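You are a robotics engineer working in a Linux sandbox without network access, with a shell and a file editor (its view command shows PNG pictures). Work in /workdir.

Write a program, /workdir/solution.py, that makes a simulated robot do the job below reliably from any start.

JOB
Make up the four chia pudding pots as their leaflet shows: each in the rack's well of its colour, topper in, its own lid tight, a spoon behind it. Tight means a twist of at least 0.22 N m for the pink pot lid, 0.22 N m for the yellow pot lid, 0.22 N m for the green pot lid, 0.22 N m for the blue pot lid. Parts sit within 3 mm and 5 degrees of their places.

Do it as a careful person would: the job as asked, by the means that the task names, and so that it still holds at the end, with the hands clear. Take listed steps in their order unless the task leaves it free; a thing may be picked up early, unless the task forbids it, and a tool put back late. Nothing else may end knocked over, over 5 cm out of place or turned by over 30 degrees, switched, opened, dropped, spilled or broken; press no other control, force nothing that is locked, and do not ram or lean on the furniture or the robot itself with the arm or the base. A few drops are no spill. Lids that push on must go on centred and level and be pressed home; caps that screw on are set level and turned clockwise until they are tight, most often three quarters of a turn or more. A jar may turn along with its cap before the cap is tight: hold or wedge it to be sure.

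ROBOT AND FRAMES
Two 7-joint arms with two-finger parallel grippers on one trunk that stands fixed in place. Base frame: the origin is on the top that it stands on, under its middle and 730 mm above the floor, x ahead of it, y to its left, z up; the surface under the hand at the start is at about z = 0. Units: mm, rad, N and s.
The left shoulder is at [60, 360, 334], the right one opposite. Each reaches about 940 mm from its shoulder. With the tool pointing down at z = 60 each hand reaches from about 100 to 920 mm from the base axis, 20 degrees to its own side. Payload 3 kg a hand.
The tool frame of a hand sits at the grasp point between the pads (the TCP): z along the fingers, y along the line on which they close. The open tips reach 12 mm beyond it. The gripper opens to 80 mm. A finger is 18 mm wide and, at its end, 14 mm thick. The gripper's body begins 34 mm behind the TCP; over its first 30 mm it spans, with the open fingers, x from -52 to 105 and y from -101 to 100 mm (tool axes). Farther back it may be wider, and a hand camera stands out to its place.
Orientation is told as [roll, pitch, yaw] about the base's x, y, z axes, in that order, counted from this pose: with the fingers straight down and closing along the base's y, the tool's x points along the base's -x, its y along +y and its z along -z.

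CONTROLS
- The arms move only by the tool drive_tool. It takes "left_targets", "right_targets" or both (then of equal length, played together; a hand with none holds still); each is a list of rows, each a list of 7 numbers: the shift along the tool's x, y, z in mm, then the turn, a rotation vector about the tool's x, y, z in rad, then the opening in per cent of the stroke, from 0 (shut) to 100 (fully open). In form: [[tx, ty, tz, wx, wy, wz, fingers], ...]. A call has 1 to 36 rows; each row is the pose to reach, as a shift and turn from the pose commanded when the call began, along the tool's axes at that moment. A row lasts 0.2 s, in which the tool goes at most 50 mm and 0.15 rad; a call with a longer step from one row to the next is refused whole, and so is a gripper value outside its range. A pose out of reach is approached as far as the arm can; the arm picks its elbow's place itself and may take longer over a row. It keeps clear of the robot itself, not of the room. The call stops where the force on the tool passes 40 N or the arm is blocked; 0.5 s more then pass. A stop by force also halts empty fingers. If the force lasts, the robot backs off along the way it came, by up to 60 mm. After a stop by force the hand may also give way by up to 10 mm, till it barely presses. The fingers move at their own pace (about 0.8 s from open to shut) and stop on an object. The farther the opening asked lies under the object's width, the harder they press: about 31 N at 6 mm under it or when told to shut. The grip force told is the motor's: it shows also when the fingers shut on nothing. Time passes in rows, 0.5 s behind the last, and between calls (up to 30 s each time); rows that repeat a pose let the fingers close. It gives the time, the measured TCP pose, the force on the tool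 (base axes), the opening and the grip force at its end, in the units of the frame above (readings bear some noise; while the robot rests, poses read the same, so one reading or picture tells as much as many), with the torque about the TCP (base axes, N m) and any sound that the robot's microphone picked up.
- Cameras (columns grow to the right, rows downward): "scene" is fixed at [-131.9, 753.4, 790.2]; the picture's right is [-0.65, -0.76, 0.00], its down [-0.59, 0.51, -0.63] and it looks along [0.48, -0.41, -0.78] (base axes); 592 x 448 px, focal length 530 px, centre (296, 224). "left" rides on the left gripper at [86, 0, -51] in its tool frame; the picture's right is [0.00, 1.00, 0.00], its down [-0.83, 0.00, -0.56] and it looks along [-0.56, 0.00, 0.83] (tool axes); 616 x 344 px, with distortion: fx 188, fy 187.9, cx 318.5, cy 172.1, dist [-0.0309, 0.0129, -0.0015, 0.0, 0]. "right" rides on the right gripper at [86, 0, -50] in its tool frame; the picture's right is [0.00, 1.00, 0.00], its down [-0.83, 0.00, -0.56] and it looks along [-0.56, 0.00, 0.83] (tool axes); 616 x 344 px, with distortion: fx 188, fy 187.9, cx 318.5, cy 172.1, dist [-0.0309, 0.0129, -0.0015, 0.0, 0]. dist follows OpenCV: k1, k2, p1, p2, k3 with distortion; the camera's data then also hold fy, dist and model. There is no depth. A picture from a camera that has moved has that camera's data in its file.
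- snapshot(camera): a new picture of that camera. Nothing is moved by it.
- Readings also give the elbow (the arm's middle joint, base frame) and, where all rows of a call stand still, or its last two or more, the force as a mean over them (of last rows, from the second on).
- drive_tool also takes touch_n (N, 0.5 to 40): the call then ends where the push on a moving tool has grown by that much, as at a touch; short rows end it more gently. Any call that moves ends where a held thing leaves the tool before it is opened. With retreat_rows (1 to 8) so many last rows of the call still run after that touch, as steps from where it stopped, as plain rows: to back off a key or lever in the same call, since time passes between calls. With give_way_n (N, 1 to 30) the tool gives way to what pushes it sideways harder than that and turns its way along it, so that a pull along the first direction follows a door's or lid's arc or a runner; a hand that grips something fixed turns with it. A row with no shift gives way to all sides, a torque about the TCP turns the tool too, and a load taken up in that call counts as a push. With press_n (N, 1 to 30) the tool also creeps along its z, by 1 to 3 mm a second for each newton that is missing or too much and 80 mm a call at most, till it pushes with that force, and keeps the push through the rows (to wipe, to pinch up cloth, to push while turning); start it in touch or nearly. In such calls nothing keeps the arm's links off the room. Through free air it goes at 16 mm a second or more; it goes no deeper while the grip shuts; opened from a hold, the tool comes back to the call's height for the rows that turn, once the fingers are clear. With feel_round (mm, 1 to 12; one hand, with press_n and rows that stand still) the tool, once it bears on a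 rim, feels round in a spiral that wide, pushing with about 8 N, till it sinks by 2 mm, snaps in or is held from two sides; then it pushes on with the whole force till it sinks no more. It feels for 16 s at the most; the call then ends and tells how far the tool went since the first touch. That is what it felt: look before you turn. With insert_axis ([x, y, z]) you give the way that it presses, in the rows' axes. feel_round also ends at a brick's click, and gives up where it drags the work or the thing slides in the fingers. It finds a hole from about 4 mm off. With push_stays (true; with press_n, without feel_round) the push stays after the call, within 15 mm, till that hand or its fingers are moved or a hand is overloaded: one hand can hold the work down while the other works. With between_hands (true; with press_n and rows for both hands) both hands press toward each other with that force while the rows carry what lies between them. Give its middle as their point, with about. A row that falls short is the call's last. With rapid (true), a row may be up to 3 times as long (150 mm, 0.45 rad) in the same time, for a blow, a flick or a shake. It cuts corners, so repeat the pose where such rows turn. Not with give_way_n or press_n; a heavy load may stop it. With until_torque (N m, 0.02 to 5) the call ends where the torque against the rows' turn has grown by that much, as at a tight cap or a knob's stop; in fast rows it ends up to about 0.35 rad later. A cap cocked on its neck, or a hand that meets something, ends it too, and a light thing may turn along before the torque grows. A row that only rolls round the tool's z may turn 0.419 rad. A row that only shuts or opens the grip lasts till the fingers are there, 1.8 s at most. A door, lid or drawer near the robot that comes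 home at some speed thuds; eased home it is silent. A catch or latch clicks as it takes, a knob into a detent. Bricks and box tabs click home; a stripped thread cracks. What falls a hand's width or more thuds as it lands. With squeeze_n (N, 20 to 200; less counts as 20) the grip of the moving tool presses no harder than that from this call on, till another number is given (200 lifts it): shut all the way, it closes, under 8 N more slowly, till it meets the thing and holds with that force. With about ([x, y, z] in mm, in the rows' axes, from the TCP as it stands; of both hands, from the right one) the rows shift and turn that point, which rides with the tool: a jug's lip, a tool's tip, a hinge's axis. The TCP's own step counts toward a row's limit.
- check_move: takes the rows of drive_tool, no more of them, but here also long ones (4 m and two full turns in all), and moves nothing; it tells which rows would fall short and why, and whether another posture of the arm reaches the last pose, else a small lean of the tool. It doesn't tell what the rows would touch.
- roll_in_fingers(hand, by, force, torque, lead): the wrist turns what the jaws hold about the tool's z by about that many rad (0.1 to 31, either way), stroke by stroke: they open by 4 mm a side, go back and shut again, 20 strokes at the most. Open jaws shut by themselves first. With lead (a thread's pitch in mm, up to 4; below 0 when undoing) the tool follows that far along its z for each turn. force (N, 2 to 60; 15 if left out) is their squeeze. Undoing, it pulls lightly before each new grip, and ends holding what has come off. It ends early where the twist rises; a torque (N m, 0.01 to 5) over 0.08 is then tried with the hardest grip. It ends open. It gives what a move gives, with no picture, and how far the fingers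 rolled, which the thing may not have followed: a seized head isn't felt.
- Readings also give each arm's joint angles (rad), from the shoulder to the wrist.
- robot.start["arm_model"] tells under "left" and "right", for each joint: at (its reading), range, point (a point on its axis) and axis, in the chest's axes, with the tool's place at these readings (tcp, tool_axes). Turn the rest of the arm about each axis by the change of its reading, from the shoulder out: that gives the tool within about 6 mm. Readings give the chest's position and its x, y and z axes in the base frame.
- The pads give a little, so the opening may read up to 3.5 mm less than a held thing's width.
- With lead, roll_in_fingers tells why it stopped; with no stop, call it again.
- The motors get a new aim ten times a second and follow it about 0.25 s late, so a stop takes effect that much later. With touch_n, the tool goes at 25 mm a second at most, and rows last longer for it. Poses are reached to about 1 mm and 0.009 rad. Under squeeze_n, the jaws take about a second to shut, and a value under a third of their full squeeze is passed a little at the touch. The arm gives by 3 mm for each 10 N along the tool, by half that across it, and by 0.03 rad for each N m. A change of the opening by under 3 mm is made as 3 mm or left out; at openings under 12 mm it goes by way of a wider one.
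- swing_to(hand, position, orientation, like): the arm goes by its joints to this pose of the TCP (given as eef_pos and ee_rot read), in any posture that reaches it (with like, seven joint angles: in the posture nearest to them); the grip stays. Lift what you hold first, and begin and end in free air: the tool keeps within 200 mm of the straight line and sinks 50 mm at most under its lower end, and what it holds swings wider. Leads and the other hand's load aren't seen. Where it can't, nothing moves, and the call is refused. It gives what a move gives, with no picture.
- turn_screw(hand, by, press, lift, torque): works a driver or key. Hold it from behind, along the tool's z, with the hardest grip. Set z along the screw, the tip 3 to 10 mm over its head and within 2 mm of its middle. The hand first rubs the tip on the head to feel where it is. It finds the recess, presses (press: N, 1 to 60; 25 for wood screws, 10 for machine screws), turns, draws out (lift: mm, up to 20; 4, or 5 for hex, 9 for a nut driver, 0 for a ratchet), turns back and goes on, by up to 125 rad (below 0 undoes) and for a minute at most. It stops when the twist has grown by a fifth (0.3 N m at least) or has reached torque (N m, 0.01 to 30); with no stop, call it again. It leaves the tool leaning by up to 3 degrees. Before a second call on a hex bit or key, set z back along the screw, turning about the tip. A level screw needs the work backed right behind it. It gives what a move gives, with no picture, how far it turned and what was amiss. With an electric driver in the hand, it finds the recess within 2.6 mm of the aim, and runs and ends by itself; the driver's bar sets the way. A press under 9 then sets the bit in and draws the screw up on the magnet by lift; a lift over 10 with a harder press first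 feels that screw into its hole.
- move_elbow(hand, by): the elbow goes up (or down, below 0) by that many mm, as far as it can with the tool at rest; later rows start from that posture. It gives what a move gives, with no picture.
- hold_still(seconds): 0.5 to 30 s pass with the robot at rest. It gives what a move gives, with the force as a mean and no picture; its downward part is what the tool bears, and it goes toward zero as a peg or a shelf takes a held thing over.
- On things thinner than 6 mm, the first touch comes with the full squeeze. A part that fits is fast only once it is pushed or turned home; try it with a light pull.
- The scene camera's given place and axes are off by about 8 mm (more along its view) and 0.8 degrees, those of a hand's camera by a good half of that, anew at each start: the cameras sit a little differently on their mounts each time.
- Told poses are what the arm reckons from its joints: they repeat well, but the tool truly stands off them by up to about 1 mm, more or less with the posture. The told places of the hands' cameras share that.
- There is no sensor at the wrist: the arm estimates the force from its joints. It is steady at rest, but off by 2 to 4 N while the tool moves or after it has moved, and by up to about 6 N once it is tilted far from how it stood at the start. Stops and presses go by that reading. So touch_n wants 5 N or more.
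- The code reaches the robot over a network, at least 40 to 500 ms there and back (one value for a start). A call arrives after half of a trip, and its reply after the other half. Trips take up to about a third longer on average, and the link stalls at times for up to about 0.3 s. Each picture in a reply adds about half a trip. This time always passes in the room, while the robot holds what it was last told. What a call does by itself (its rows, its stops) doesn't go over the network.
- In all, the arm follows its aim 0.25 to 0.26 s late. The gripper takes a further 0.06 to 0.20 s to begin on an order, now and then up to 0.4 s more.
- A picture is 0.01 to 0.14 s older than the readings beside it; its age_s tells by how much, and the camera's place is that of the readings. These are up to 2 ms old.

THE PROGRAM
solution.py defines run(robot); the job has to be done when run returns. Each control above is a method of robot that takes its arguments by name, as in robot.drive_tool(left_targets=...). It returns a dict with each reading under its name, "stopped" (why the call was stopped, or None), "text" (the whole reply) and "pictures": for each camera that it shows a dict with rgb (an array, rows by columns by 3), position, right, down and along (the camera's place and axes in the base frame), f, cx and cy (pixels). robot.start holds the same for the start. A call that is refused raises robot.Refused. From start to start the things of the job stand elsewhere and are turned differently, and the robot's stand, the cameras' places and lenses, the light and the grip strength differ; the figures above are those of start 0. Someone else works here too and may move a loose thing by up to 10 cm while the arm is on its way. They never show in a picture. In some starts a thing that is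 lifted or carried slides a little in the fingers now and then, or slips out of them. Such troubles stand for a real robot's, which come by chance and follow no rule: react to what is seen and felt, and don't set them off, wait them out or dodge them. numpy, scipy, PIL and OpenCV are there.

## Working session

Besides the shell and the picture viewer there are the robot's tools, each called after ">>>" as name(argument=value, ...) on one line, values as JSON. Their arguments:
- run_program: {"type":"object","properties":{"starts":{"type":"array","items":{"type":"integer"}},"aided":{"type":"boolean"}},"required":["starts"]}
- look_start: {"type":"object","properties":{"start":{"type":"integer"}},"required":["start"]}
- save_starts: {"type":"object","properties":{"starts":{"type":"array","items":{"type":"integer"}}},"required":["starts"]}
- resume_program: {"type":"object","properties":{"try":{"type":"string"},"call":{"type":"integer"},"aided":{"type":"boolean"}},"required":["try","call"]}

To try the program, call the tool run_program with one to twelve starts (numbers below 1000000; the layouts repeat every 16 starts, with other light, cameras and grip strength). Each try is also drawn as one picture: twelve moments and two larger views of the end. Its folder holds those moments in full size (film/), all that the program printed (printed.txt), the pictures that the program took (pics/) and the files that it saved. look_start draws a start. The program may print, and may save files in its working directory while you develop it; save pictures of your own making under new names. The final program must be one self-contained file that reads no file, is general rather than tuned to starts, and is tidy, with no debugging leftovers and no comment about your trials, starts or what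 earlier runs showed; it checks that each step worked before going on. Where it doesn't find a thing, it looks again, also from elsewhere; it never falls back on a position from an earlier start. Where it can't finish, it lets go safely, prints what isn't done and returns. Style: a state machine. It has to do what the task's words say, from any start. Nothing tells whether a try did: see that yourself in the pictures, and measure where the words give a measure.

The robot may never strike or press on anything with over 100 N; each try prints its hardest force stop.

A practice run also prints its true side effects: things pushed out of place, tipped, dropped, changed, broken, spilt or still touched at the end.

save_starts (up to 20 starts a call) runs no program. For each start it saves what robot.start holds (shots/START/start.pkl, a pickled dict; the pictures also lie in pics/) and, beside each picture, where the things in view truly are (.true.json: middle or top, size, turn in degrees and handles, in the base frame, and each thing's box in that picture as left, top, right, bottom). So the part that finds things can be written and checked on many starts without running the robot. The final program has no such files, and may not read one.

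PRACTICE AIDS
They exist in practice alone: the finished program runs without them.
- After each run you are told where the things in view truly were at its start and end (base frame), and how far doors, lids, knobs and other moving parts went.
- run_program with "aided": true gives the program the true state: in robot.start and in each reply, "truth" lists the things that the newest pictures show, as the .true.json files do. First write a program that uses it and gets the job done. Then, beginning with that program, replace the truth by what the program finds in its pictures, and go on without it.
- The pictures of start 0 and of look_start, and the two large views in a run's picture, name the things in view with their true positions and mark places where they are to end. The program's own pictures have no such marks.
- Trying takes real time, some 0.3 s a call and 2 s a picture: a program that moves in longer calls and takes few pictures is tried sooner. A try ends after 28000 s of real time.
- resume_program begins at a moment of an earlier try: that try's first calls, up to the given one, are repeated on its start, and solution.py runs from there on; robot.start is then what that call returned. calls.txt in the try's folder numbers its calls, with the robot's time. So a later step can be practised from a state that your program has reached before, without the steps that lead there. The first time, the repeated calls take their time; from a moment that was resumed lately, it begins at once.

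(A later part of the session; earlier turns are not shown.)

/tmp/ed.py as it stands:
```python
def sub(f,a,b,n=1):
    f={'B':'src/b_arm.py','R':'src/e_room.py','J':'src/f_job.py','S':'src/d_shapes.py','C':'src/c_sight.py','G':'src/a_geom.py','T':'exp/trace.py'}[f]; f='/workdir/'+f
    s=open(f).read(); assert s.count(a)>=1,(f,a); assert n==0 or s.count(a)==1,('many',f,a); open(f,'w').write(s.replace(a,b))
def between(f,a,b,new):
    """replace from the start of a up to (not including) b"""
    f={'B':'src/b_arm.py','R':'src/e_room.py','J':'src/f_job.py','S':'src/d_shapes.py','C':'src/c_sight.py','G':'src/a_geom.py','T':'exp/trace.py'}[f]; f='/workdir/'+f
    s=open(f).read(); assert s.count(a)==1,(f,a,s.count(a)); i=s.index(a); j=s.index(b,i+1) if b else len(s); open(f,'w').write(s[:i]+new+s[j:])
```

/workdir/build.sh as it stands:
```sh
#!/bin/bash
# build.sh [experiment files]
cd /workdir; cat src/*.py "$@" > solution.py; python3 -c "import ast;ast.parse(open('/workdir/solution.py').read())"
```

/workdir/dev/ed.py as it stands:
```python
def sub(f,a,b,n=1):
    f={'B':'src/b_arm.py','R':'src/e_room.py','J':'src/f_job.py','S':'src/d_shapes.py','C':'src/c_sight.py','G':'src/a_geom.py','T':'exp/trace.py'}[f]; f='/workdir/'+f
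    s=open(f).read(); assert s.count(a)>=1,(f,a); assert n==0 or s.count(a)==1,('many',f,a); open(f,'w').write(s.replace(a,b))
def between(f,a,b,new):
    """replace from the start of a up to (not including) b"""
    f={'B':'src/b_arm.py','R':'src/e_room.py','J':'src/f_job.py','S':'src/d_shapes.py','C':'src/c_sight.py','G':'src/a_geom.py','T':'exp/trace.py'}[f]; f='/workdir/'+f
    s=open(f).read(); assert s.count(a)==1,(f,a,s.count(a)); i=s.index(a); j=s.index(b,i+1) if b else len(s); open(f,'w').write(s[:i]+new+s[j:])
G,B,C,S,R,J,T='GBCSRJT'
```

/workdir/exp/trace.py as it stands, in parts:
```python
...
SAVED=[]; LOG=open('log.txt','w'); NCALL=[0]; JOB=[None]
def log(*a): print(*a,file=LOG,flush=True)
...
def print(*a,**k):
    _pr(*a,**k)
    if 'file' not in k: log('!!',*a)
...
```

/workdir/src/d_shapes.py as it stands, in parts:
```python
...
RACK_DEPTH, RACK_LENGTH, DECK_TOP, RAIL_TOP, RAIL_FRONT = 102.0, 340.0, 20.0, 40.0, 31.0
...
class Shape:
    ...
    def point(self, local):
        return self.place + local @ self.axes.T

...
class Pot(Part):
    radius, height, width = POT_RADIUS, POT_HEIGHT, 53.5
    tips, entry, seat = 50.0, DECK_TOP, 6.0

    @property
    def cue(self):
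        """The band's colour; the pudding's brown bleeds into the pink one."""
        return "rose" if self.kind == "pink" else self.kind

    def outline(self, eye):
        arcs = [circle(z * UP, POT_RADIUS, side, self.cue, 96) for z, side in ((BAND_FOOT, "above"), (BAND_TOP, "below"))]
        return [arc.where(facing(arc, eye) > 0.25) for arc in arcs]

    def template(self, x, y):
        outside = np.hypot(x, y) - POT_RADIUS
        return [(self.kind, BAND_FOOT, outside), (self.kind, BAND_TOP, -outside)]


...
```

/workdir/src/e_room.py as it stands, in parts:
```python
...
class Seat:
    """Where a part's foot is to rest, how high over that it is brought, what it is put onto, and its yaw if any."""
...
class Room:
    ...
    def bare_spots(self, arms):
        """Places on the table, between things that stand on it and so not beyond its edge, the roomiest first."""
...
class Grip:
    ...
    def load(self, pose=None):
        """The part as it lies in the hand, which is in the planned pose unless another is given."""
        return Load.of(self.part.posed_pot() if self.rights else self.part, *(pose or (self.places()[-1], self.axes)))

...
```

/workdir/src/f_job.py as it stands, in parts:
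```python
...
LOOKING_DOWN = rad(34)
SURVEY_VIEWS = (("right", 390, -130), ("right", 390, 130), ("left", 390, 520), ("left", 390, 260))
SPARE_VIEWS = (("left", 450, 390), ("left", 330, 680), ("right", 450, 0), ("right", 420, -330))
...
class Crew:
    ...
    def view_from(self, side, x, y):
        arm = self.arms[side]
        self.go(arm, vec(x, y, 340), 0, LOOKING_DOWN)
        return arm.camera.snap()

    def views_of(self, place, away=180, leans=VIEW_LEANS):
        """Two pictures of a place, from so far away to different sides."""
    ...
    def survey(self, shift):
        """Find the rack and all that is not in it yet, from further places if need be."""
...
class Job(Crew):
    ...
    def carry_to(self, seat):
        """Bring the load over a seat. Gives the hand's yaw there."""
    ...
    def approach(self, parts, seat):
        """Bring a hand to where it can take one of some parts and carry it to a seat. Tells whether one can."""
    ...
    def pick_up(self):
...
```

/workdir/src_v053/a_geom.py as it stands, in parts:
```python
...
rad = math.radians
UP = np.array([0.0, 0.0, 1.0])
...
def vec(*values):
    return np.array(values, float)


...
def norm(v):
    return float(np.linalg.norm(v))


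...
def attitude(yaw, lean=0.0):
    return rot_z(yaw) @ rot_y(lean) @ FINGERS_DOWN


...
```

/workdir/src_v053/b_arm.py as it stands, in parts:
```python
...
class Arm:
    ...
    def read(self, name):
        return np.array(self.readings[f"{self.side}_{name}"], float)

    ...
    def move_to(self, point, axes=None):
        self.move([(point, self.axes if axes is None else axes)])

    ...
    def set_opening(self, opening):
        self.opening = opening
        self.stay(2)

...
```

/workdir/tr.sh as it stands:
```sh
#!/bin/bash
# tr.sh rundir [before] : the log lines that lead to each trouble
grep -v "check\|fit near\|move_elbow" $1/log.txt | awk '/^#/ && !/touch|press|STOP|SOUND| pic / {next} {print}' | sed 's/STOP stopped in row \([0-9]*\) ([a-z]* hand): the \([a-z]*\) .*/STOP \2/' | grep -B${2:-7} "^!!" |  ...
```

```bash
cd /workdir; cat dev/show.py dev/data.py; ./tr.sh runs/054_start1059 30 | head -70; ls runs/054_start1059 runs/054_start1059/film
```

```text
# show.py rundir idx[:x,y,z,half] ...   whole pictures, or crops round a point
exec(open('/workdir/dev/data.py').read())
P,W=loadrun(sys.argv[1]); ims=[]
for a in sys.argv[2:]:
    i,_,r=a.partition(':'); p=P[int(i)]
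    if r:
        v=list(map(float,r.split(','))); im=crop(p,v[:3],v[3],320)
    else: im=(255*(p.raw[::-1,::-1,::-1]/255.)**.75).astype(np.uint8).copy()
    cv2.putText(im,i,(3,14),0,.5,(0,255,255),1); ims.append(im)
grid(ims,4 if ims[0].shape[1]==320 else 2)
import sys,glob,pickle,importlib,types,os
import numpy as np, cv2
src=''.join(open(f).read() for f in sorted(glob.glob('/workdir/src/*.py')))
exec(compile(src,'sol','exec'))
class FakeCam:
    def __init__(s,rec):
        place,axes=told_pose(rec['pic']); s.seat=rec['axes'].T@(place-rec['place']),rec['axes'].T@axes
        s.error=np.zeros(6); s.cast=np.zeros(2)
def load(d):
    S=pickle.load(open(d+'/saved.pkl','rb')); cams={}; P=[]
    for r in S:
        c=cams.setdefault(r['side'],FakeCam(r)); p=Picture(c,r['pic'],r['place'],r['width']); p.tag=r['tag']; p.side=r['side']; p.truth=r['truth']; p.raw=r['pic']['rgb']; P.append(p)
    return cams,P
def alltruth(P):
    T={}
    for p in P:
        for t in p.truth: T[(t['name'],)+tuple(int(round(v/8)) for v in t['centre'][:2])]=t
    out=[]
    for t in T.values():
        if not any(o['name']==t['name'] and np.hypot(*(np.array(o['centre'])-t['centre'])[:2])<8 for o in out): out.append(t)
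    return out
def draw(p,outline,f,box=None,z=3,reach=2):
    pts,found,nrm,n=trace(outline,p,f.place,f.axes,p.camera.error,reach)
    E=np.vstack([p.project(f.place+e.points@f.axes.T) for e in outline(f.axes.T@(p.eye-f.place))])
    if box is None:
        c=(E.min(0)+E.max(0))/2; h=(E.max(0)-E.min(0)).max()/2+8; box=(c[0]-h,c[1]-h,2*h,2*h); z=z/(2*h)
    M=np.array([[z,0,-box[0]*z],[0,z,-box[1]*z]],float)
    im=cv2.warpAffine(p.raw[...,::-1].copy(),M,(int(round(box[2]*z)),int(round(box[3]*z))),flags=cv2.INTER_CUBIC)
    im=(255*(im/255.)**.75).astype(np.uint8)
    for A,col in ((E,(0,0,255)),(found,(0,255,255))):
        for q in A: cv2.circle(im,tuple(int(v) for v in np.clip((M@[*q,1])*16,-1e5,1e5)),16,col,-1,cv2.LINE_AA,4)
    return im[::-1,::-1].copy()
def grid(ims,cols,out='/workdir/v/a.png'):
    ims=list(ims)
    while len(ims)%cols: ims.append(np.zeros_like(ims[0]))
    cv2.imwrite(out,np.vstack([np.hstack(ims[i:i+cols]) for i in range(0,len(ims),cols)]))
def ready(d):
    cams,P=load(d); T=alltruth(P); rack=Rack(); rk=[t for t in T if 'rack' in t['name']][0]
    rack.place=at_height(rk['centre'],0); rack.axes=rot_z(rad(rk['yaw']+90))
    for s in cams:
        ps=[p for p in P if p.side==s]
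        f=fit_shape(rack.outline,ps,rack.place,rack.axes,rack.spread,(10,8,6,4,3,2,2),calibrate=True); cams[s].error=f.camera_error
        pts=rack.point(np.array([(x,y,RAIL_TOP) for x in (37,41,45) for y in np.r_[-110:-60:5,-25:26:5,60:110:5]]))
        cams[s].cast=np.median(np.vstack([look_up(p.chroma(),p.project(pts))[look_up(p.clear,p.project(pts))>.9] for p in ps]),0)
    for p in P: p.renew()
    return P,T,rack
def loadrun(d):
    S=pickle.load(open(d+'/saved.pkl','rb')); W=pickle.load(open(d+'/world.pkl','rb')); cams={}; P=[]
    for r in S:
        if r['side'] not in cams:
            c=cams[r['side']]=FakeCam(r); c.error,c.cast=W['cams'][r['side']]
        p=Picture(cams[r['side']],r['pic'],r['place'],r['width']); p.tag=r['tag']; p.side=r['side']; p.truth=r['truth']; p.raw=r['pic']['rgb']; p.call=r['call']; P.append(p)
    return P,W
def crop(p,point,half,size=400,gamma=.75):
    c=p.project(np.array(point,float)); z=size/(2*half); M=np.array([[z,0,-(c[0]-half)*z],[0,z,-(c[1]-half)*z]])
    im=cv2.warpAffine(p.raw[...,::-1].copy(),M,(size,size),flags=cv2.INTER_CUBIC)
    return (255*(im/255.)**gamma).astype(np.uint8)[::-1,::-1].copy()
class Dummy:
    Refused=KeyError
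def loadjob(d,call=None):
    import io,zlib,base64
    S=pickle.load(open(d+'/states.pkl','rb')); k=max(c for c in S if call is None or c<=call)
    class Un(pickle.Unpickler):
        def persistent_load(s,i): return Dummy if i=='ROBOT' else KeyError if i=='REFUSED' else eval(i)
    job=Un(io.BytesIO(zlib.decompress(base64.b85decode(S[k])))).load(); c=job.room.clutter.astype(float); job.room.clutter=np.where(c<0,c,VOXEL*(ndimage.distance_transform_edt(c>0)-.5))
    return job
     []
   short_of 5.3
#101 l2 t299 [315.3 275.8  76.1] [-20.3  48.1] F [3.3 4.4 4.5] Mz 0.22 w53.0 feel_round=3 press_n=10.0
     []
   short_of 5.2
#106 pic 16
   fit pink pot [389.4 248.5 169.9] d [0. 0. 0.] tilt 0.9 sup 0.00 n 0
   fit pink pot [389.4 248.5 164.9] d [0. 0. 0.] tilt 0.9 sup 0.00 n 0
   fit pink pot [389.4 248.5 159.9] d [0. 0. 0.] tilt 0.9 sup 0.00 n 0
   fit pink pot [389.4 248.5 154.9] d [0. 0. 0.] tilt 0.9 sup 0.00 n 0
   measure_load [-47.8   0.1  43.9] lean 48.0
   fit rack [320.3 147.    0. ] d [0.9 0.4 0. ] tilt 0.0 sup 0.85 n 281
   fit rack [365.  160.3   0. ] d [-2.4  1.7  0. ] tilt 0.0 sup 0.15 n 33
   fit rack [320.3 147.    0. ] d [-1.1  0.4  0. ] tilt 0.0 sup 0.85 n 281
   look_past_load [320.3 147.    0. ]
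#109 pic 17
   fit pink pot [313.8 276.4  64.8] d [0. 0. 0.] tilt 0.9 sup 0.00 n 0
   fit pink pot [313.8 276.4  59.8] d [0. 0. 0.] tilt 0.9 sup 0.00 n 0
   fit pink pot [313.8 276.4  54.8] d [0. 0. 0.] tilt 0.9 sup 0.00 n 0
   fit pink pot [313.8 276.4  49.8] d [0. 0. 0.] tilt 0.9 sup 0.00 n 0
   measure_load [-47.8   0.1  43.9] lean 48.0
   aim [313.4 276.7   6. ]
#111 l7 t313 [314.5 276.3  76.2] [-19.7  48.1] F [ 3.3  0.1 -0.2] Mz 0.38 w53.0 touch_n=7.0 STOP force
   short_of 5.3
#112 l2 t331 [317.6 276.   76.2] [-20.7  48.4] F [2.4 4.5 6.3] Mz 0.40 w53.0 feel_round=3 press_n=10.0
     []
   short_of 5.3
#114 l2 t349 [321.1 275.9  76.3] [-20.8  48.4] F [1.8 2.4 5.7] Mz 0.33 w53.0 feel_round=3 press_n=10.0
     []
   short_of 5.5
!! pink pot in its well: the pink pot does not go in
--
   fit spoon [365.1  95.7   7.1] d [1.1 0.5 1.1] tilt 2.0 sup 0.74 n 210
   fit spoon [363.3  94.6  14.2] d [-0.6 -0.6  0.2] tilt 3.1 sup 0.72 n 203
   fit spoon [365.4  96.3  21.5] d [ 1.4  1.2 -0.5] tilt 2.7 sup 0.68 n 191
   fit spoon [364.1  95.3  31.6] d [0.2 0.2 1.6] tilt 0.6 sup 0.62 n 176
   look_at [365.1  95.7   7.1] tilt 2.0 sup 0.74
#739 pic 91
#742 pic 92
   fit rack [328.1 143.    0. ] d [-2.3  0.2  0. ] tilt 0.0 sup 0.68 n 639
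   fit rack [287.7 145.8   0. ] d [-0.7 -1.   0. ] tilt 0.0 sup 0.15 n 144
   fit rack [328.1 143.    0. ] d [-0.3  0.2  0. ] tilt 0.0 sup 0.66 n 626
   fit yellow lid [319.1 187.2  71.8] d [ 0.6 -0.2 -0.2] tilt 0.1 sup 0.97 n 286
   look_at [319.1 187.2  71.8] tilt 0.1 sup 0.97
   fit spoon [375.1 180.5   7.6] d [ 1.1 -0.2  1.6] tilt 1.3 sup 0.79 n 224
   fit spoon [375.1 180.5   7.7] d [ 1.  -0.2 -6.3] tilt 1.3 sup 0.80 n 225
   fit spoon [374.6 180.7  24. ] d [ 0.6 -0.1  2. ] tilt 1.2 sup 0.70 n 197
   fit spoon [374.  180.3  31.6] d [-0.  -0.4  1.6] tilt 0.2 sup 0.66 n 185
   look_at [375.1 180.5   7.7] tilt 1.3 sup 0.80
#745 pic 93
#749 pic 94
   fit rack [328.1 143.    0. ] d [-2.1  0.   0. ] tilt 0.0 sup 0.68 n 554
   fit rack [293.8 146.    0. ] d [-0.4 -1.   0. ] tilt 0.0 sup 0.13 n 110
   fit rack [328.1 143.    0. ] d [-0.1  0.   0. ] tilt 0.0 sup 0.68 n 555
   fit pink lid [329.  273.7  72.6] d [0.4 0.8 0.6] tilt 0.4 sup 0.85 n 251
   look_at [329.  273.7  72.6] tilt 0.4 sup 0.85
   fit spoon [386.  266.4   7.7] d [1.8 0.2 1.7] tilt 1.7 sup 0.75 n 212
   fit spoon [386.  266.4   7.9] d [ 1.8  0.2 -6.1] tilt 1.7 sup 0.73 n 206
   fit spoon [384.7 266.5  20.8] d [ 0.6  0.3 -1.2] tilt 0.5 sup 0.67 n 189
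   fit spoon [384.4 266.9  33.6] d [0.2 0.7 3.6] tilt 0.2 sup 0.62 n 174
   look_at [386.  266.4   7.7] tilt 1.7 sup 0.75
== finish spoon facing the blue pot
!! All four pots are made up.
runs/054_start1059:
calls.txt
film
film.png
fits.pkl
log.txt
pics
printed.txt
saved.pkl
solution.py
states.pkl
world.pkl

runs/054_start1059/film:
00_0s.png
01_47s.png
02_93s.png
03_181s.png
04_281s.png
05_443s.png
06_617s.png
07_844s.png
08_1156s.png
09_1351s.png
10_1584s.png
11_1795s.png
```

```bash
cd /workdir; sed -n '/^STATE/,$p' runs/054_start1059/log.txt | grep -v "check\|fit near\|move_elbow" | sed 's/STOP stopped in row \([0-9]*\) ([a-z]* hand): the \([a-z]*\) .*/STOP \2/' | cut -c1-130 | sed -n 1,62p; python3 dev/show.py runs/054_start1059 12 13 16 17
```

```text
STATE 66
== fetch pink pot in its well
#68 l24 t186 [267.2 -63.9 137.7] [59.9 48.2] F [3.5 2.8 2.3] Mz 0.14 w80.0
   approach left pink pot [ 320.6 -151.4    0. ] cost 19 yaw 60 lean 48
#71 pic 12
   fit pink pot [ 320.3 -150.3    0. ] d [-0.2  1.1  0. ] tilt 0.0 sup 0.87 n 54
#72 l4 t191 [ 344.6 -108.5  138.1] [60.2 48. ] F [2.5 2.7 0.7] Mz 0.07 w72.0
#73 l16 t195 [ 320.8 -151.    94.9] [60.2 48. ] F [3.  3.5 2.3] Mz 0.06 w72.0 touch_n=9
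#74 l8 t197 [ 320.7 -149.6   64.9] [59.6 48. ] F [3.8 3.2 1.9] Mz 0.22 w72.0 touch_n=7.0
#75 l2 t199 [ 320.6 -149.7   64.9] [59.6 48. ] F [3.7 3.2 2.1] Mz 0.19 w53.0
#76 l4 t200 [ 343.6 -108.7  137.9] [60.2 47.8] F [ 2.4  2.6 -0.6] Mz 0.22 w53.0
== insert pink pot in its well
#78 l17 t206 [310.3 278.2 129.4] [-19.9  47.8] F [ 3.   0.4 -3.1] Mz 0.19 w53.0
#79 pic 13
   fit pink pot [309.9 278.4  64.5] d [0. 0. 0.] tilt 0.6 sup 0.00 n 0
   fit pink pot [309.9 278.4  59.5] d [0. 0. 0.] tilt 0.6 sup 0.00 n 0
   fit pink pot [309.9 278.4  54.5] d [0. 0. 0.] tilt 0.6 sup 0.00 n 0
   fit pink pot [309.9 278.4  49.5] d [0. 0. 0.] tilt 0.6 sup 0.00 n 0
   measure_load [-47.8   0.1  43.9] lean 48.0
   fit rack [322.7 149.7  -0. ] d [-0.6  0.5 -0. ] tilt 0.0 sup 0.98 n 114
   aim [307.8 278.7   6. ]
#80 l2 t208 [307.7 278.5  90.7] [-19.9  47.8] F [ 3.6  0.3 -1.5] Mz 0.36 w53.0
#81 l2 t209 [308.7 278.2  90.7] [-20.4  48.3] F [ 3.2  0.2 -1.7] Mz 0.33 w53.0
#82 l2 t210 [308.5 278.3  90.6] [-19.6  47.8] F [ 2.7  0.5 -1.1] Mz 0.35 w53.0
#83 l7 t212 [307.4 278.8  76.4] [-20.1  47.9] F [ 1.8  0.2 -1.9] Mz 0.11 w53.0 touch_n=7.0 STOP force
   short_of 5.5
#84 l2 t229 [308.9 275.1  76.1] [-19.6  48.3] F [5.  2.7 4.1] Mz 0.19 w53.0 feel_round=3 press_n=10.0
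     []
#85 l2 t230 [308.4 274.9  76.2] [-20.1  48.3] F [ 3.9  0.5 -1.2] Mz 0.21 w53.0
   short_of 5.3
#86 l2 t247 [311.2 275.1  76.2] [-20.4  48.3] F [3.2 1.4 6.6] Mz 0.23 w53.0 feel_round=3 press_n=10.0
     []
#87 l2 t248 [310.9 275.2  76.6] [-20.3  48.3] F [ 2.8 -0.3 -0.6] Mz 0.19 w53.0
   short_of 5.7
#88 l3 t250 [310.9 274.8 120.8] [-20.4  48.3] F [ 4.  -0.9 -2. ] Mz 0.18 w53.0
#90 l8 t253 [386.2 247.3 235.6] [-20.4  48. ] F [ 3.1  0.3 -1.4] Mz 0.24 w53.0
#91 pic 14
   fit pink pot [385.6 247.4 170.7] d [0. 0. 0.] tilt 0.9 sup 0.00 n 0
   fit pink pot [385.6 247.4 165.7] d [0. 0. 0.] tilt 0.9 sup 0.00 n 0
   fit pink pot [385.6 247.4 160.7] d [0. 0. 0.] tilt 0.9 sup 0.00 n 0
   fit pink pot [385.6 247.4 155.7] d [0. 0. 0.] tilt 0.9 sup 0.00 n 0
   measure_load [-47.8   0.1  43.9] lean 48.0
   fit rack [321.4 146.6   0. ] d [0.6 0.9 0. ] tilt 0.0 sup 0.85 n 276
   fit rack [274.1 151.1   0. ] d [-4.6  1.4  0. ] tilt 0.0 sup 0.12 n 38
   fit rack [321.4 146.6   0. ] d [-1.4 -3.1  0. ] tilt 0.0 sup 0.85 n 277
   look_past_load [321.4 146.6   0. ]
#93 l8 t258 [309.8 275.1 129.7] [-19.8  47.9] F [ 3.  -0.4 -2.1] Mz 0.23 w53.0
#94 pic 15
   fit pink pot [309.4 275.3  64.8] d [0. 0. 0.] tilt 0.7 sup 0.00 n 0
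   fit pink pot [309.4 275.3  59.8] d [0. 0. 0.] tilt 0.7 sup 0.00 n 0
   fit pink pot [309.4 275.3  54.8] d [0. 0. 0.] tilt 0.7 sup 0.00 n 0
   fit pink pot [309.4 275.3  49.8] d [0. 0. 0.] tilt 0.7 sup 0.00 n 0
   measure_load [-47.8   0.1  43.9] lean 48.0
   aim [309.6 276.    6. ]
#95 l2 t259 [310.7 276.2  91.2] [-19.8  47.8] F [ 2.4  0.1 -0.5] Mz 0.17 w53.0
#96 l2 t260 [310.1 274.9  90.5] [-19.8  48.3] F [ 2.9  0.2 -0.7] Mz 0.13 w53.0
#97 l2 t262 [310.  276.4  90.9] [-20.4  48. ] F [ 3.  -0.1 -1.7] Mz 0.13 w53.0
#98 l7 t264 [310.1 275.8  76.1] [-20.4  48. ] F [ 3.2 -0.5 -1.5] Mz 0.30 w53.0 touch_n=7.0 STOP force
   short_of 5.2
#99 l2 t281 [313.4 275.8  76.3] [-20.8  48.2] F [3.  3.4 4.7] Mz 0.33 w53.0 feel_round=3 press_n=10.0
     []
#100 l2 t282 [312.9 275.4  76.2] [-20.1  48.2] F [2.5 1.8 0.3] Mz 0.28 w53.0
```

View /workdir/v/a.png

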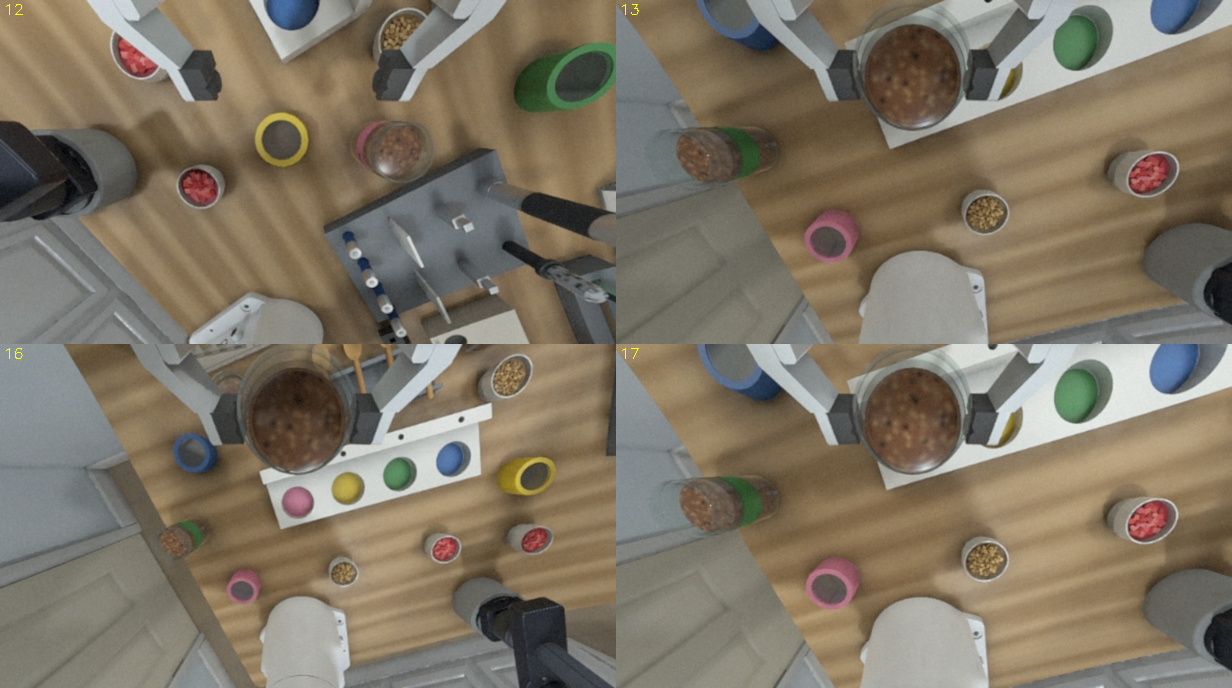

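```bash
cd /workdir; python3 - <<'E'
import glob,re,collections
D=collections.defaultdict(list)
for f in sorted(glob.glob('runs/0[45]*/log.txt')):
    cur=None; seq=[]
    for l in open(f):
        if l.startswith('== ') or l.startswith('   aim'):
            if cur and seq: D[cur].append((f[5:-8],seq))
            seq=[]
            if l.startswith('== '): cur=('pot' if 'in its well' in l else 'topper' if 'topper' in l else 'lid' if 'lid on' in l else None) if 'insert' in l else None
        m=re.match(r'   short_of (\S+)',l)
        if m and cur: seq.append(float(m[1]))
for k,v in D.items():
    print(k,len(v),[ (a[-4:],s) for a,s in v if s[0]>3.5])
E
python3 - <<'E'
import pickle,glob,json
f=sorted(glob.glob('/workdir/shots/*/pics/*.true.json'))[0]; t=json.load(open(f)); print(str(t)[:700])
E
cat exp/e40.py | head -40
```

```text
pot 209 [('1011', [12.3, -0.0]), ('1014', [12.6, -0.5]), ('1014', [4.7]), ('1019', [11.1, -0.4]), ('1025', [6.5, 6.4, 7.6]), ('1037', [12.2, 0.3]), ('1037', [11.9, 0.4]), ('1044', [16.8, 4.8]), ('1048', [12.0, 0.5]), ('1059', [5.5, 5.3, 5.7]), ('1059', [5.2, 5.3, 5.2]), ('1059', [5.3, 5.3, 5.5])]
topper 204 [('1020', [11.3, -2.1]), ('1036', [14.8, 1.3]), ('1043', [14.9, 1.6]), ('1050', [15.0, 3.7]), ('1059', [15.0, 1.4]), ('1061', [12.2, -0.5])]
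lid 206 [('1010', [6.3, -0.3]), ('1010', [6.5, -0.2]), ('1011', [7.3, 1.2]), ('1011', [6.6, 0.9]), ('1014', [19.9, 20.7, 19.5, 20.1]), ('1014', [19.2, 20.1, 20.2, 20.0]), ('1014', [19.9, 20.0, 20.3, 19.7]), ('1014', [19.5, 0.6]), ('1014', [18.7, -0.6]), ('1015', [18.3, -1.1]), ('1015', [7.0, 1.6]), ('1016', [5.7, -0.5]), ('1017', [20.0, 0.5]), ('1017', [19.1, 5.9, 0.2]), ('1015', [19.5, -3.1]), ('1019', [20.4, 20.8, 1.3]), ('1019', [19.8, 0.7]), ('1020', [5.5, -0.6]), ('1020', [18.5, 4.8, -1.2]), ('1021', [6.0, -0.0]), ('1023', [20.3, 6.5, 0.1]), ('1023', [6.5, -0.4]), ('1025', [6.3, -0.0]), ('1026', [20.6, 1.0]), ('1027', [6.3, 0.2]), ('1027', [6.2, 0.2]), ('1031', [19.7, 6.9, 0.7]), ('1031', [6.8, 0.7]), ('1028', [5.6, 0.4]), ('1029', [13.2, 0.3]), ('1029', [7.4, 1.3]), ('1032', [18.7, 0.1]), ('1033', [6.6, 0.5]), ('1033', [19.3, 0.2]), ('1034', [6.7, 0.4]), ('1036', [19.6, 0.2]), ('1036', [5.7, -0.1]), ('1037', [6.6, 0.4]), ('1038', [6.6, 0.7]), ('1038', [19.7, 6.4, 0.9]), ('1039', [19.6, 0.1]), ('1039', [19.8, 6.8, 0.2]), ('1040', [6.7, 0.6]), ('1041', [6.3, -0.1]), ('1044', [6.9, 0.8]), ('1046', [7.0, 0.8]), ('1047', [8.0, 1.7]), ('1049', [6.7, 0.3]), ('1049', [6.5, -0.8]), ('1050', [18.8, -0.2]), ('1050', [6.7, 1.3]), ('1050', [20.1, 1.2]), ('1053', [19.0, 5.1, -0.8]), ('1045', [6.8, 0.2]), ('1045', [19.4, 0.4]), ('1050', [5.4, -0.8]), ('1050', [19.8, 1.0]), ('1050', [19.9, 6.2, 1.2]), ('1056', [7.4, 1.0]), ('1057', [7.7, 0.7]), ('1057', [8.0, 1.7]), ('1057', [6.7, 0.9]), ('1058', [6.8, 0.3]), ('1059', [6.7, 0.3]), ('1059', [19.0, -0.1]), ('1060', [19.6, 0.6]), ('1061', [18.8, -0.9]), ('1062', [6.9, 0.6]), ('1062', [7.3, 1.4]), ('1063', [6.7, 0.2]), ('1064', [20.4, 20.2, 0.6]), ('1064', [6.5, 0.2])]
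{'time_s': 0.0, 'things': [{'name': 'white pot rack', 'centre': [323.0, 250.0, 20.0], 'size': [340.0, 102.0, 40.0], 'yaw': -90.0, 'tilt': 0, 'foot_top_z': [0.0, 40.0], 'box': [13, -13, 341, 71]}, {'name': 'pink pudding pot', 'centre': [370.0, -64.0, 39.0], 'size': [54.0, 54.0, 78.0], 'yaw': -104.0, 'tilt': 0, 'foot_top_z': [0.0, 78.0]}, {'name': 'bamboo spoon', 'centre': [471.0, 319.0, 20.0], 'size': [23.0, 7.0, 119.0], 'yaw': 90.0, 'tilt': 90, 'foot_top_z': [16.0, 23.0], 'box': [261, 99, 280, 171]}, {'name': 'yellow pudding pot', 'centre': [442.0, 415.0, 39.0], 'size': [54.0, 54.0, 78.0], 'yaw': -78.0, 'tilt': 0, 'foot_top_z': [0.0, 78.0], 'box': [312, 99, 355, 154]}, {'name': 'granola topp
def _lower(self, foot, yaw):
    arm, load, depth = self.grip.arm, self.load, Spoon.entry - Spoon.seat
    for mode in ('push','round'):
      for off in ((0,0),(1,0),(-1,0),(0,1),(0,-1),(2.5,0),(-2.5,0),(0,2.5),(0,-2.5)):
        point, axes = load.tool_pose(foot+rot_z(yaw)@vec(*off,0), yaw)
        arm.settle_at(point + (depth + 4) * UP, axes); p0=arm.place
        t=arm.feel_to(point, axes, 5); s1=self.short_of(foot); 
        if t and mode=='push': arm.feel_to(at_height(arm.place, point[2]), arm.axes, 10)
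        if t and mode=='round': arm.stay(2, feel_round=3, **arm.pressing(8)); log(arm.readings['text'][:400])
        s2=self.short_of(foot)
        log('RES',mode,off,(p0-foot)[:2],'%.1f %.1f'%(s1,s2),(arm.place-foot)[:2],arm.force,arm.width)
        arm.ease_off()
        arm.move_to(at_height(arm.place,point[2]+depth+4))
      arm.move_to(arm.place+40*UP); self.measure_load(arm.camera.snap())
    raise KeyError
Job.lower_spoon=_lower
```

```bash
cd /workdir; python3 - <<'E'
exec(open('/workdir/dev/ed.py').read())
sub(S,"    tips, entry, seat = 50.0, DECK_TOP, 6.0\n","    tips, entry, seat, tolerance = 50.0, DECK_TOP, 6.0, 9.0\n")
E
cat > exp/e41.py <<'E'
def experiment(job):
    rng=np.random.default_rng(int(abs(job.arms['left'].camera.seat[0][0]*1e4))%9999)
    job.survey(0); room=job.room
    parts=[p for p in room.kit if p in room.parts]
    parts=sorted(parts,key=lambda p:rng.random())[:9]
    for part in parts:
        try:
            spots=room.bare_spots(job.arms.values())
            seat=Seat(spots[rng.integers(min(8,len(spots)))],80) if rng.random()<.75 else Seat(room.rack.point(vec(0,rng.uniform(-150,150),20)),70)
            if not job.approach([part],seat): continue
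            job.pick_up(); yaw=job.carry_to(seat); arm=job.grip.arm
            lean=job.load.lean
            new=lean+rng.choice([-1,1])*rad(rng.uniform(35,60))
            if new>rad(60): new=2*lean-new
            arm.move_to(arm.place+25*UP,attitude(yaw,max(new,rad(-45))))
            arm.set_opening(80); job.load=None; room.parts.remove(part)
            arm.move_to(arm.place+50*UP)
        except Trouble as t:
            print(t); job.load=None; job.worker.set_opening(80); job.worker.move_to(job.worker.place+50*UP)
    n0=len(SAVED)
    pictures=[job.view_from(*v) for v in SURVEY_VIEWS+SPARE_VIEWS]
    T={}
    for r in SAVED[n0:]:
        for t in r['truth']: T[(t['name'],)+tuple(int(v//15) for v in t['centre'][:2])]=t
    seen=[]
    for t in T.values():
        if any(k in t['name'] for k in ('pudding pot','topper','pot lid')) and (t['tilt']>5 or t['foot_top_z'][0]>3) and t['centre'][2]>0 and all(norm(vec(*t['centre'])-c)>10 for c in seen):
            seen.append(vec(*t['centre']))
            try:
                n=len(SAVED); job.views_of(vec(*t['centre']),60,[LOOKING_DOWN]); print(n,t['name'],t['centre'],t['tilt'],t['yaw'])
            except Trouble as e: print(e)
    print('survey from',n0)
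E
./build.sh exp/trace.py exp/e41.py
```

```text
(no output)
```

>>> run_program(starts=[1001,1002,1003,1004], aided=true)

```text
start 1001: the program ran to its end; ended at 353 s after 126 calls; force stops 0; side effects: none; picture: runs/056_start1001/film.png
truly, at the start (base frame, mm): white pot rack middle [323.0, 350.0, 20.0], turned -90.0 degrees; pink pudding pot middle [393.0, 56.0, 39.0], turned -93.0 degrees; strawberry topper middle [95.0, 103.0, 13.0], turned -115.0 degrees; bamboo spoon middle [467.0, 411.0, 20.0], turned 90.0 degrees; yellow pudding pot middle [473.0, 572.0, 39.0], turned -122.0 degrees; granola topper middle [161.0, 510.0, 13.0], turned -113.0 degrees; bamboo spoon middle [467.0, 365.0, 20.0], turned 90.0 degrees; green pudding pot middle [327.0, 662.0, 39.0], turned -92.0 degrees; strawberry topper middle [321.0, 572.0, 13.0], turned -73.0 degrees; bamboo spoon middle [467.0, 319.0, 20.0], turned 90.0 degrees; blue pudding pot middle [492.0, 148.0, 39.0], turned -75.0 degrees; granola topper middle [332.0, 136.0, 13.0], turned -86.0 degrees; bamboo spoon middle [467.0, 273.0, 20.0], turned 90.0 degrees; pink pot lid middle [176.0, 628.0, 14.0], turned 97.0 degrees; yellow pot lid middle [184.0, 216.0, 14.0], turned -72.0 degrees; green pot lid middle [555.0, 43.0, 14.0], turned -69.0 degrees
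truly, at the end (base frame, mm): pink pudding pot middle [433.0, 10.0, 27.0], turned -100.0 degrees; blue pudding pot middle [492.0, 148.0, 39.0], turned -75.0 degrees; bamboo spoon middle [467.0, 273.0, 20.0], turned 90.0 degrees; green pot lid middle [307.0, 209.0, 34.0], turned 23.0 degrees; silver pole middle [413.0, -60.0, 80.0], turned -90.0 degrees; pudding leaflet middle [634.0, 380.0, 89.0], turned -90.0 degrees; grey parts board middle [325.0, -105.0, 16.0], turned -90.0 degrees; black microphone middle [413.0, -150.0, 48.0], turned -90.0 degrees
the left arm cannot go on
the fingers met something beside the granola topper
the left arm cannot go on
7, in experiment
    print(t); job.load=None; job.worker.set_opening(80); job.worker.move_to(job.worker.place+50*UP)
                                                         ~~~~~~~~~~~~~~~~~~^^^^^^^^^^^^^^^^^^^^^^^^
  File "solution.py", line 260, in move_to
    self.move([(point, self.axes if axes is None else axes)])
    ~~~~~~~~~^^^^^^^^^^^^^^^^^^^^^^^^^^^^^^^^^^^^^^^^^^^^^^^^
  File "solution.py", line 255, in move
    stopped = self.follow(poses)
  File "solution.py", line 248, in follow
    raise Trouble(f"the {self.side} arm cannot go on")
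<run_path>.Trouble: the left arm cannot go on

start 1002: the program ran to its end; ended at 288 s after 155 calls; force stops 1, the hardest at 40 N; side effects: none; picture: runs/056_start1002/film.png
truly, at the start (base frame, mm): white pot rack middle [323.0, 350.0, 20.0], turned -90.0 degrees; pink pudding pot middle [345.0, 40.0, 39.0], turned -95.0 degrees; bamboo spoon middle [468.0, 425.0, 20.0], turned 86.0 degrees; yellow pudding pot middle [500.0, 567.0, 39.0], turned -99.0 degrees; granola topper middle [174.0, 485.0, 13.0], turned -77.0 degrees; bamboo spoon middle [466.0, 379.0, 20.0], turned 86.0 degrees; green pudding pot middle [365.0, 651.0, 39.0], turned -70.0 degrees; strawberry topper middle [232.0, 578.0, 13.0], turned -88.0 degrees; bamboo spoon middle [463.0, 333.0, 20.0], turned 86.0 degrees; blue pudding pot middle [462.0, 134.0, 39.0], turned -60.0 degrees; granola topper middle [362.0, 118.0, 13.0], turned -88.0 degrees; bamboo spoon middle [460.0, 287.0, 20.0], turned 86.0 degrees; pink pot lid middle [118.0, 635.0, 14.0], turned -112.0 degrees; green pot lid middle [554.0, 29.0, 14.0], turned -93.0 degrees; blue pot lid middle [469.0, 659.0, 14.0], turned 104.0 degrees; silver pole middle [413.0, -60.0, 80.0], turned -90.0 degrees
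truly, at the end (base frame, mm): white pot rack middle [323.0, 350.0, 20.0], turned -90.0 degrees; pink pudding pot middle [345.0, 40.0, 39.0], turned -95.0 degrees; bamboo spoon middle [468.0, 425.0, 20.0], turned 86.0 degrees; yellow pudding pot middle [500.0, 567.0, 39.0], turned -99.0 degrees; granola topper middle [172.0, -60.0, 25.0], turned -73.0 degrees; bamboo spoon middle [466.0, 379.0, 20.0], turned 86.0 degrees; green pudding pot middle [365.0, 651.0, 39.0], turned -70.0 degrees; strawberry topper middle [232.0, 578.0, 13.0], turned -88.0 degrees; bamboo spoon middle [463.0, 333.0, 20.0], turned 86.0 degrees; blue pudding pot middle [462.0, 134.0, 39.0], turned -60.0 degrees; granola topper middle [362.0, 118.0, 13.0], turned -88.0 degrees; bamboo spoon middle [460.0, 287.0, 20.0], turned 86.0 degrees; pink pot lid middle [432.0, 73.0, 14.0], turned -173.0 degrees; yellow pot lid middle [127.0, 205.0, 14.0], turned -118.0 degrees; green pot lid middle [554.0, 29.0, 14.0], turned -93.0 degrees; blue pot lid middle [469.0, 659.0, 14.0], turned 104.0 degrees
the left arm was stopped on its way (stopped in row 3 (left hand): the force on the tool passed its limit at 40 N (the readings are from after the stop); the commanded pose is now the measured one)
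the left arm cannot go on
the left arm cannot go on
7, in experiment
    print(t); job.load=None; job.worker.set_opening(80); job.worker.move_to(job.worker.place+50*UP)
                                                         ~~~~~~~~~~~~~~~~~~^^^^^^^^^^^^^^^^^^^^^^^^
  File "solution.py", line 260, in move_to
    self.move([(point, self.axes if axes is None else axes)])
    ~~~~~~~~~^^^^^^^^^^^^^^^^^^^^^^^^^^^^^^^^^^^^^^^^^^^^^^^^
  File "solution.py", line 255, in move
    stopped = self.follow(poses)
  File "solution.py", line 248, in follow
    raise Trouble(f"the {self.side} arm cannot go on")
<run_path>.Trouble: the left arm cannot go on

start 1003: the program ran to its end; ended at 601 s after 277 calls; force stops 0; side effects: none; picture: runs/056_start1003/film.png
truly, at the start (base frame, mm): white pot rack middle [323.0, 50.0, 20.0], turned -90.0 degrees; pink pudding pot middle [399.0, -269.0, 39.0], turned -103.0 degrees; strawberry topper middle [299.0, -242.0, 13.0], turned -85.0 degrees; bamboo spoon middle [452.0, 131.0, 20.0], turned 91.0 degrees; yellow pudding pot middle [483.0, 208.0, 39.0], turned -77.0 degrees; granola topper middle [214.0, 127.0, 13.0], turned -107.0 degrees; bamboo spoon middle [453.0, 85.0, 20.0], turned 91.0 degrees; green pudding pot middle [306.0, 354.0, 39.0], turned 125.0 degrees; strawberry topper middle [370.0, 268.0, 13.0], turned -77.0 degrees; bamboo spoon middle [454.0, 39.0, 20.0], turned 91.0 degrees; blue pudding pot middle [441.0, -111.0, 39.0], turned -83.0 degrees; granola topper middle [336.0, -167.0, 13.0], turned -87.0 degrees; bamboo spoon middle [454.0, -7.0, 20.0], turned 91.0 degrees; pink pot lid middle [180.0, 259.0, 14.0], turned 25.0 degrees; yellow pot lid middle [185.0, -93.0, 14.0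], turned -70.0 degrees; green pot lid middle [482.0, -194.0, 14.0], turned -88.0 degrees
truly, at the end (base frame, mm): white pot rack middle [323.0, 50.0, 20.0], turned -90.0 degrees; pink pudding pot middle [-13.0, 231.0, 27.0], turned 111.0 degrees; strawberry topper middle [299.0, -242.0, 13.0], turned -85.0 degrees; bamboo spoon middle [452.0, 131.0, 20.0], turned 91.0 degrees; yellow pudding pot middle [483.0, 208.0, 39.0], turned -77.0 degrees; granola topper middle [221.0, -43.0, 13.0], turned -26.0 degrees; bamboo spoon middle [453.0, 85.0, 20.0], turned 91.0 degrees; green pudding pot middle [105.0, -89.0, 39.0], turned -174.0 degrees; strawberry topper middle [370.0, 268.0, 13.0], turned -77.0 degrees; bamboo spoon middle [454.0, 39.0, 20.0], turned 91.0 degrees; blue pudding pot middle [116.0, 23.0, 27.0], turned 11.0 degrees; granola topper middle [145.0, -227.0, 13.0], turned 12.0 degrees; pink pot lid middle [381.0, -154.0, 14.0], turned 116.0 degrees; yellow pot lid middle [229.0, -236.0, 14.0], turned -60.0 degrees; green pot lid middle [230.0, 56.0, 14.0], turned 27.0 degrees; blue pot lid middle [233.0, 167.0, 14.0], turned 171.0 degrees
the right arm cannot go on
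the right arm cannot go on
no hand can go to look
no hand can go to look
27 green pot lid [230.0, 56.0, 14.0] 180 27.0
survey from 19

start 1004: the program ran to its end; ended at 559 s after 264 calls; force stops 0; side effects: none; picture: runs/056_start1004/film.png
truly, at the start (base frame, mm): white pot rack middle [336.0, 51.0, 20.0], turned -90.0 degrees; pink pudding pot middle [381.0, -257.0, 39.0], turned -86.0 degrees; strawberry topper middle [133.0, -224.0, 13.0], turned -61.0 degrees; bamboo spoon middle [471.0, 119.0, 20.0], turned 90.0 degrees; yellow pudding pot middle [483.0, 253.0, 39.0], turned -95.0 degrees; granola topper middle [184.0, 194.0, 13.0], turned -105.0 degrees; bamboo spoon middle [471.0, 73.0, 20.0], turned 90.0 degrees; green pudding pot middle [347.0, 352.0, 39.0], turned -102.0 degrees; strawberry topper middle [329.0, 271.0, 13.0], turned -79.0 degrees; bamboo spoon middle [471.0, 27.0, 20.0], turned 90.0 degrees; blue pudding pot middle [462.0, -135.0, 39.0], turned -97.0 degrees; granola topper middle [319.0, -165.0, 13.0], turned -95.0 degrees; bamboo spoon middle [471.0, -19.0, 20.0], turned 90.0 degrees; pink pot lid middle [193.0, 352.0, 14.0], turned -54.0 degrees; yellow pot lid middle [206.0, -96.0, 14.0], turned 174.0 degrees; green pot lid middle [504.0, -256.0, 14.0], turned -96.0 degrees
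truly, at the end (base frame, mm): white pot rack middle [336.0, 51.0, 20.0], turned -90.0 degrees; pink pudding pot middle [191.0, -93.0, 27.0], turned -77.0 degrees; strawberry topper middle [171.0, -190.0, 13.0], turned -61.0 degrees; bamboo spoon middle [471.0, 119.0, 20.0], turned 90.0 degrees; yellow pudding pot middle [483.0, 253.0, 39.0], turned -95.0 degrees; granola topper middle [350.0, 41.0, 43.0], turned -70.0 degrees; bamboo spoon middle [471.0, 73.0, 20.0], turned 90.0 degrees; green pudding pot middle [116.0, 46.0, 27.0], turned -141.0 degrees; bamboo spoon middle [471.0, 27.0, 20.0], turned 90.0 degrees; blue pudding pot middle [213.0, 18.0, 27.0], turned 41.0 degrees; granola topper middle [319.0, -165.0, 13.0], turned -95.0 degrees; pink pot lid middle [193.0, 352.0, 14.0], turned -54.0 degrees; yellow pot lid middle [252.0, -137.0, 14.0], turned 161.0 degrees; green pot lid middle [256.0, 61.0, 14.0], turned 136.0 degrees; blue pot lid middle [438.0, 370.0, 14.0], turned -61.0 degrees; grey spoon comb middle [455.0, 50.0, 10.0], turned -90.0 degrees
the right arm cannot go on
the yellow lid is not where it was
the left arm cannot go on
the fingers closed to 0 mm instead of on the strawberry topper
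27 pink pudding pot [191.0, -93.0, 27.0] 90 -77.0
29 granola topper [350.0, 41.0, 43.0] 39 -70.0
no hand can go to look
31 blue pudding pot [213.0, 18.0, 27.0] 90 41.0
33 green pot lid [256.0, 61.0, 14.0] 180 136.0
survey from 19
```

```bash
cd /workdir; python3 dev/show.py runs/056_start1004 27:191,-93,27,45 28:191,-93,27,45 29:350,41,43,40 30:350,41,43,40 31:213,18,27,45 32:213,18,27,45 33:256,61,14,35 34:256,61,14,35 19:350,41,43,30 20:350,41,43,30 19:256,61,14,30 20:256,61,14,30
```

```text
(no output)
```

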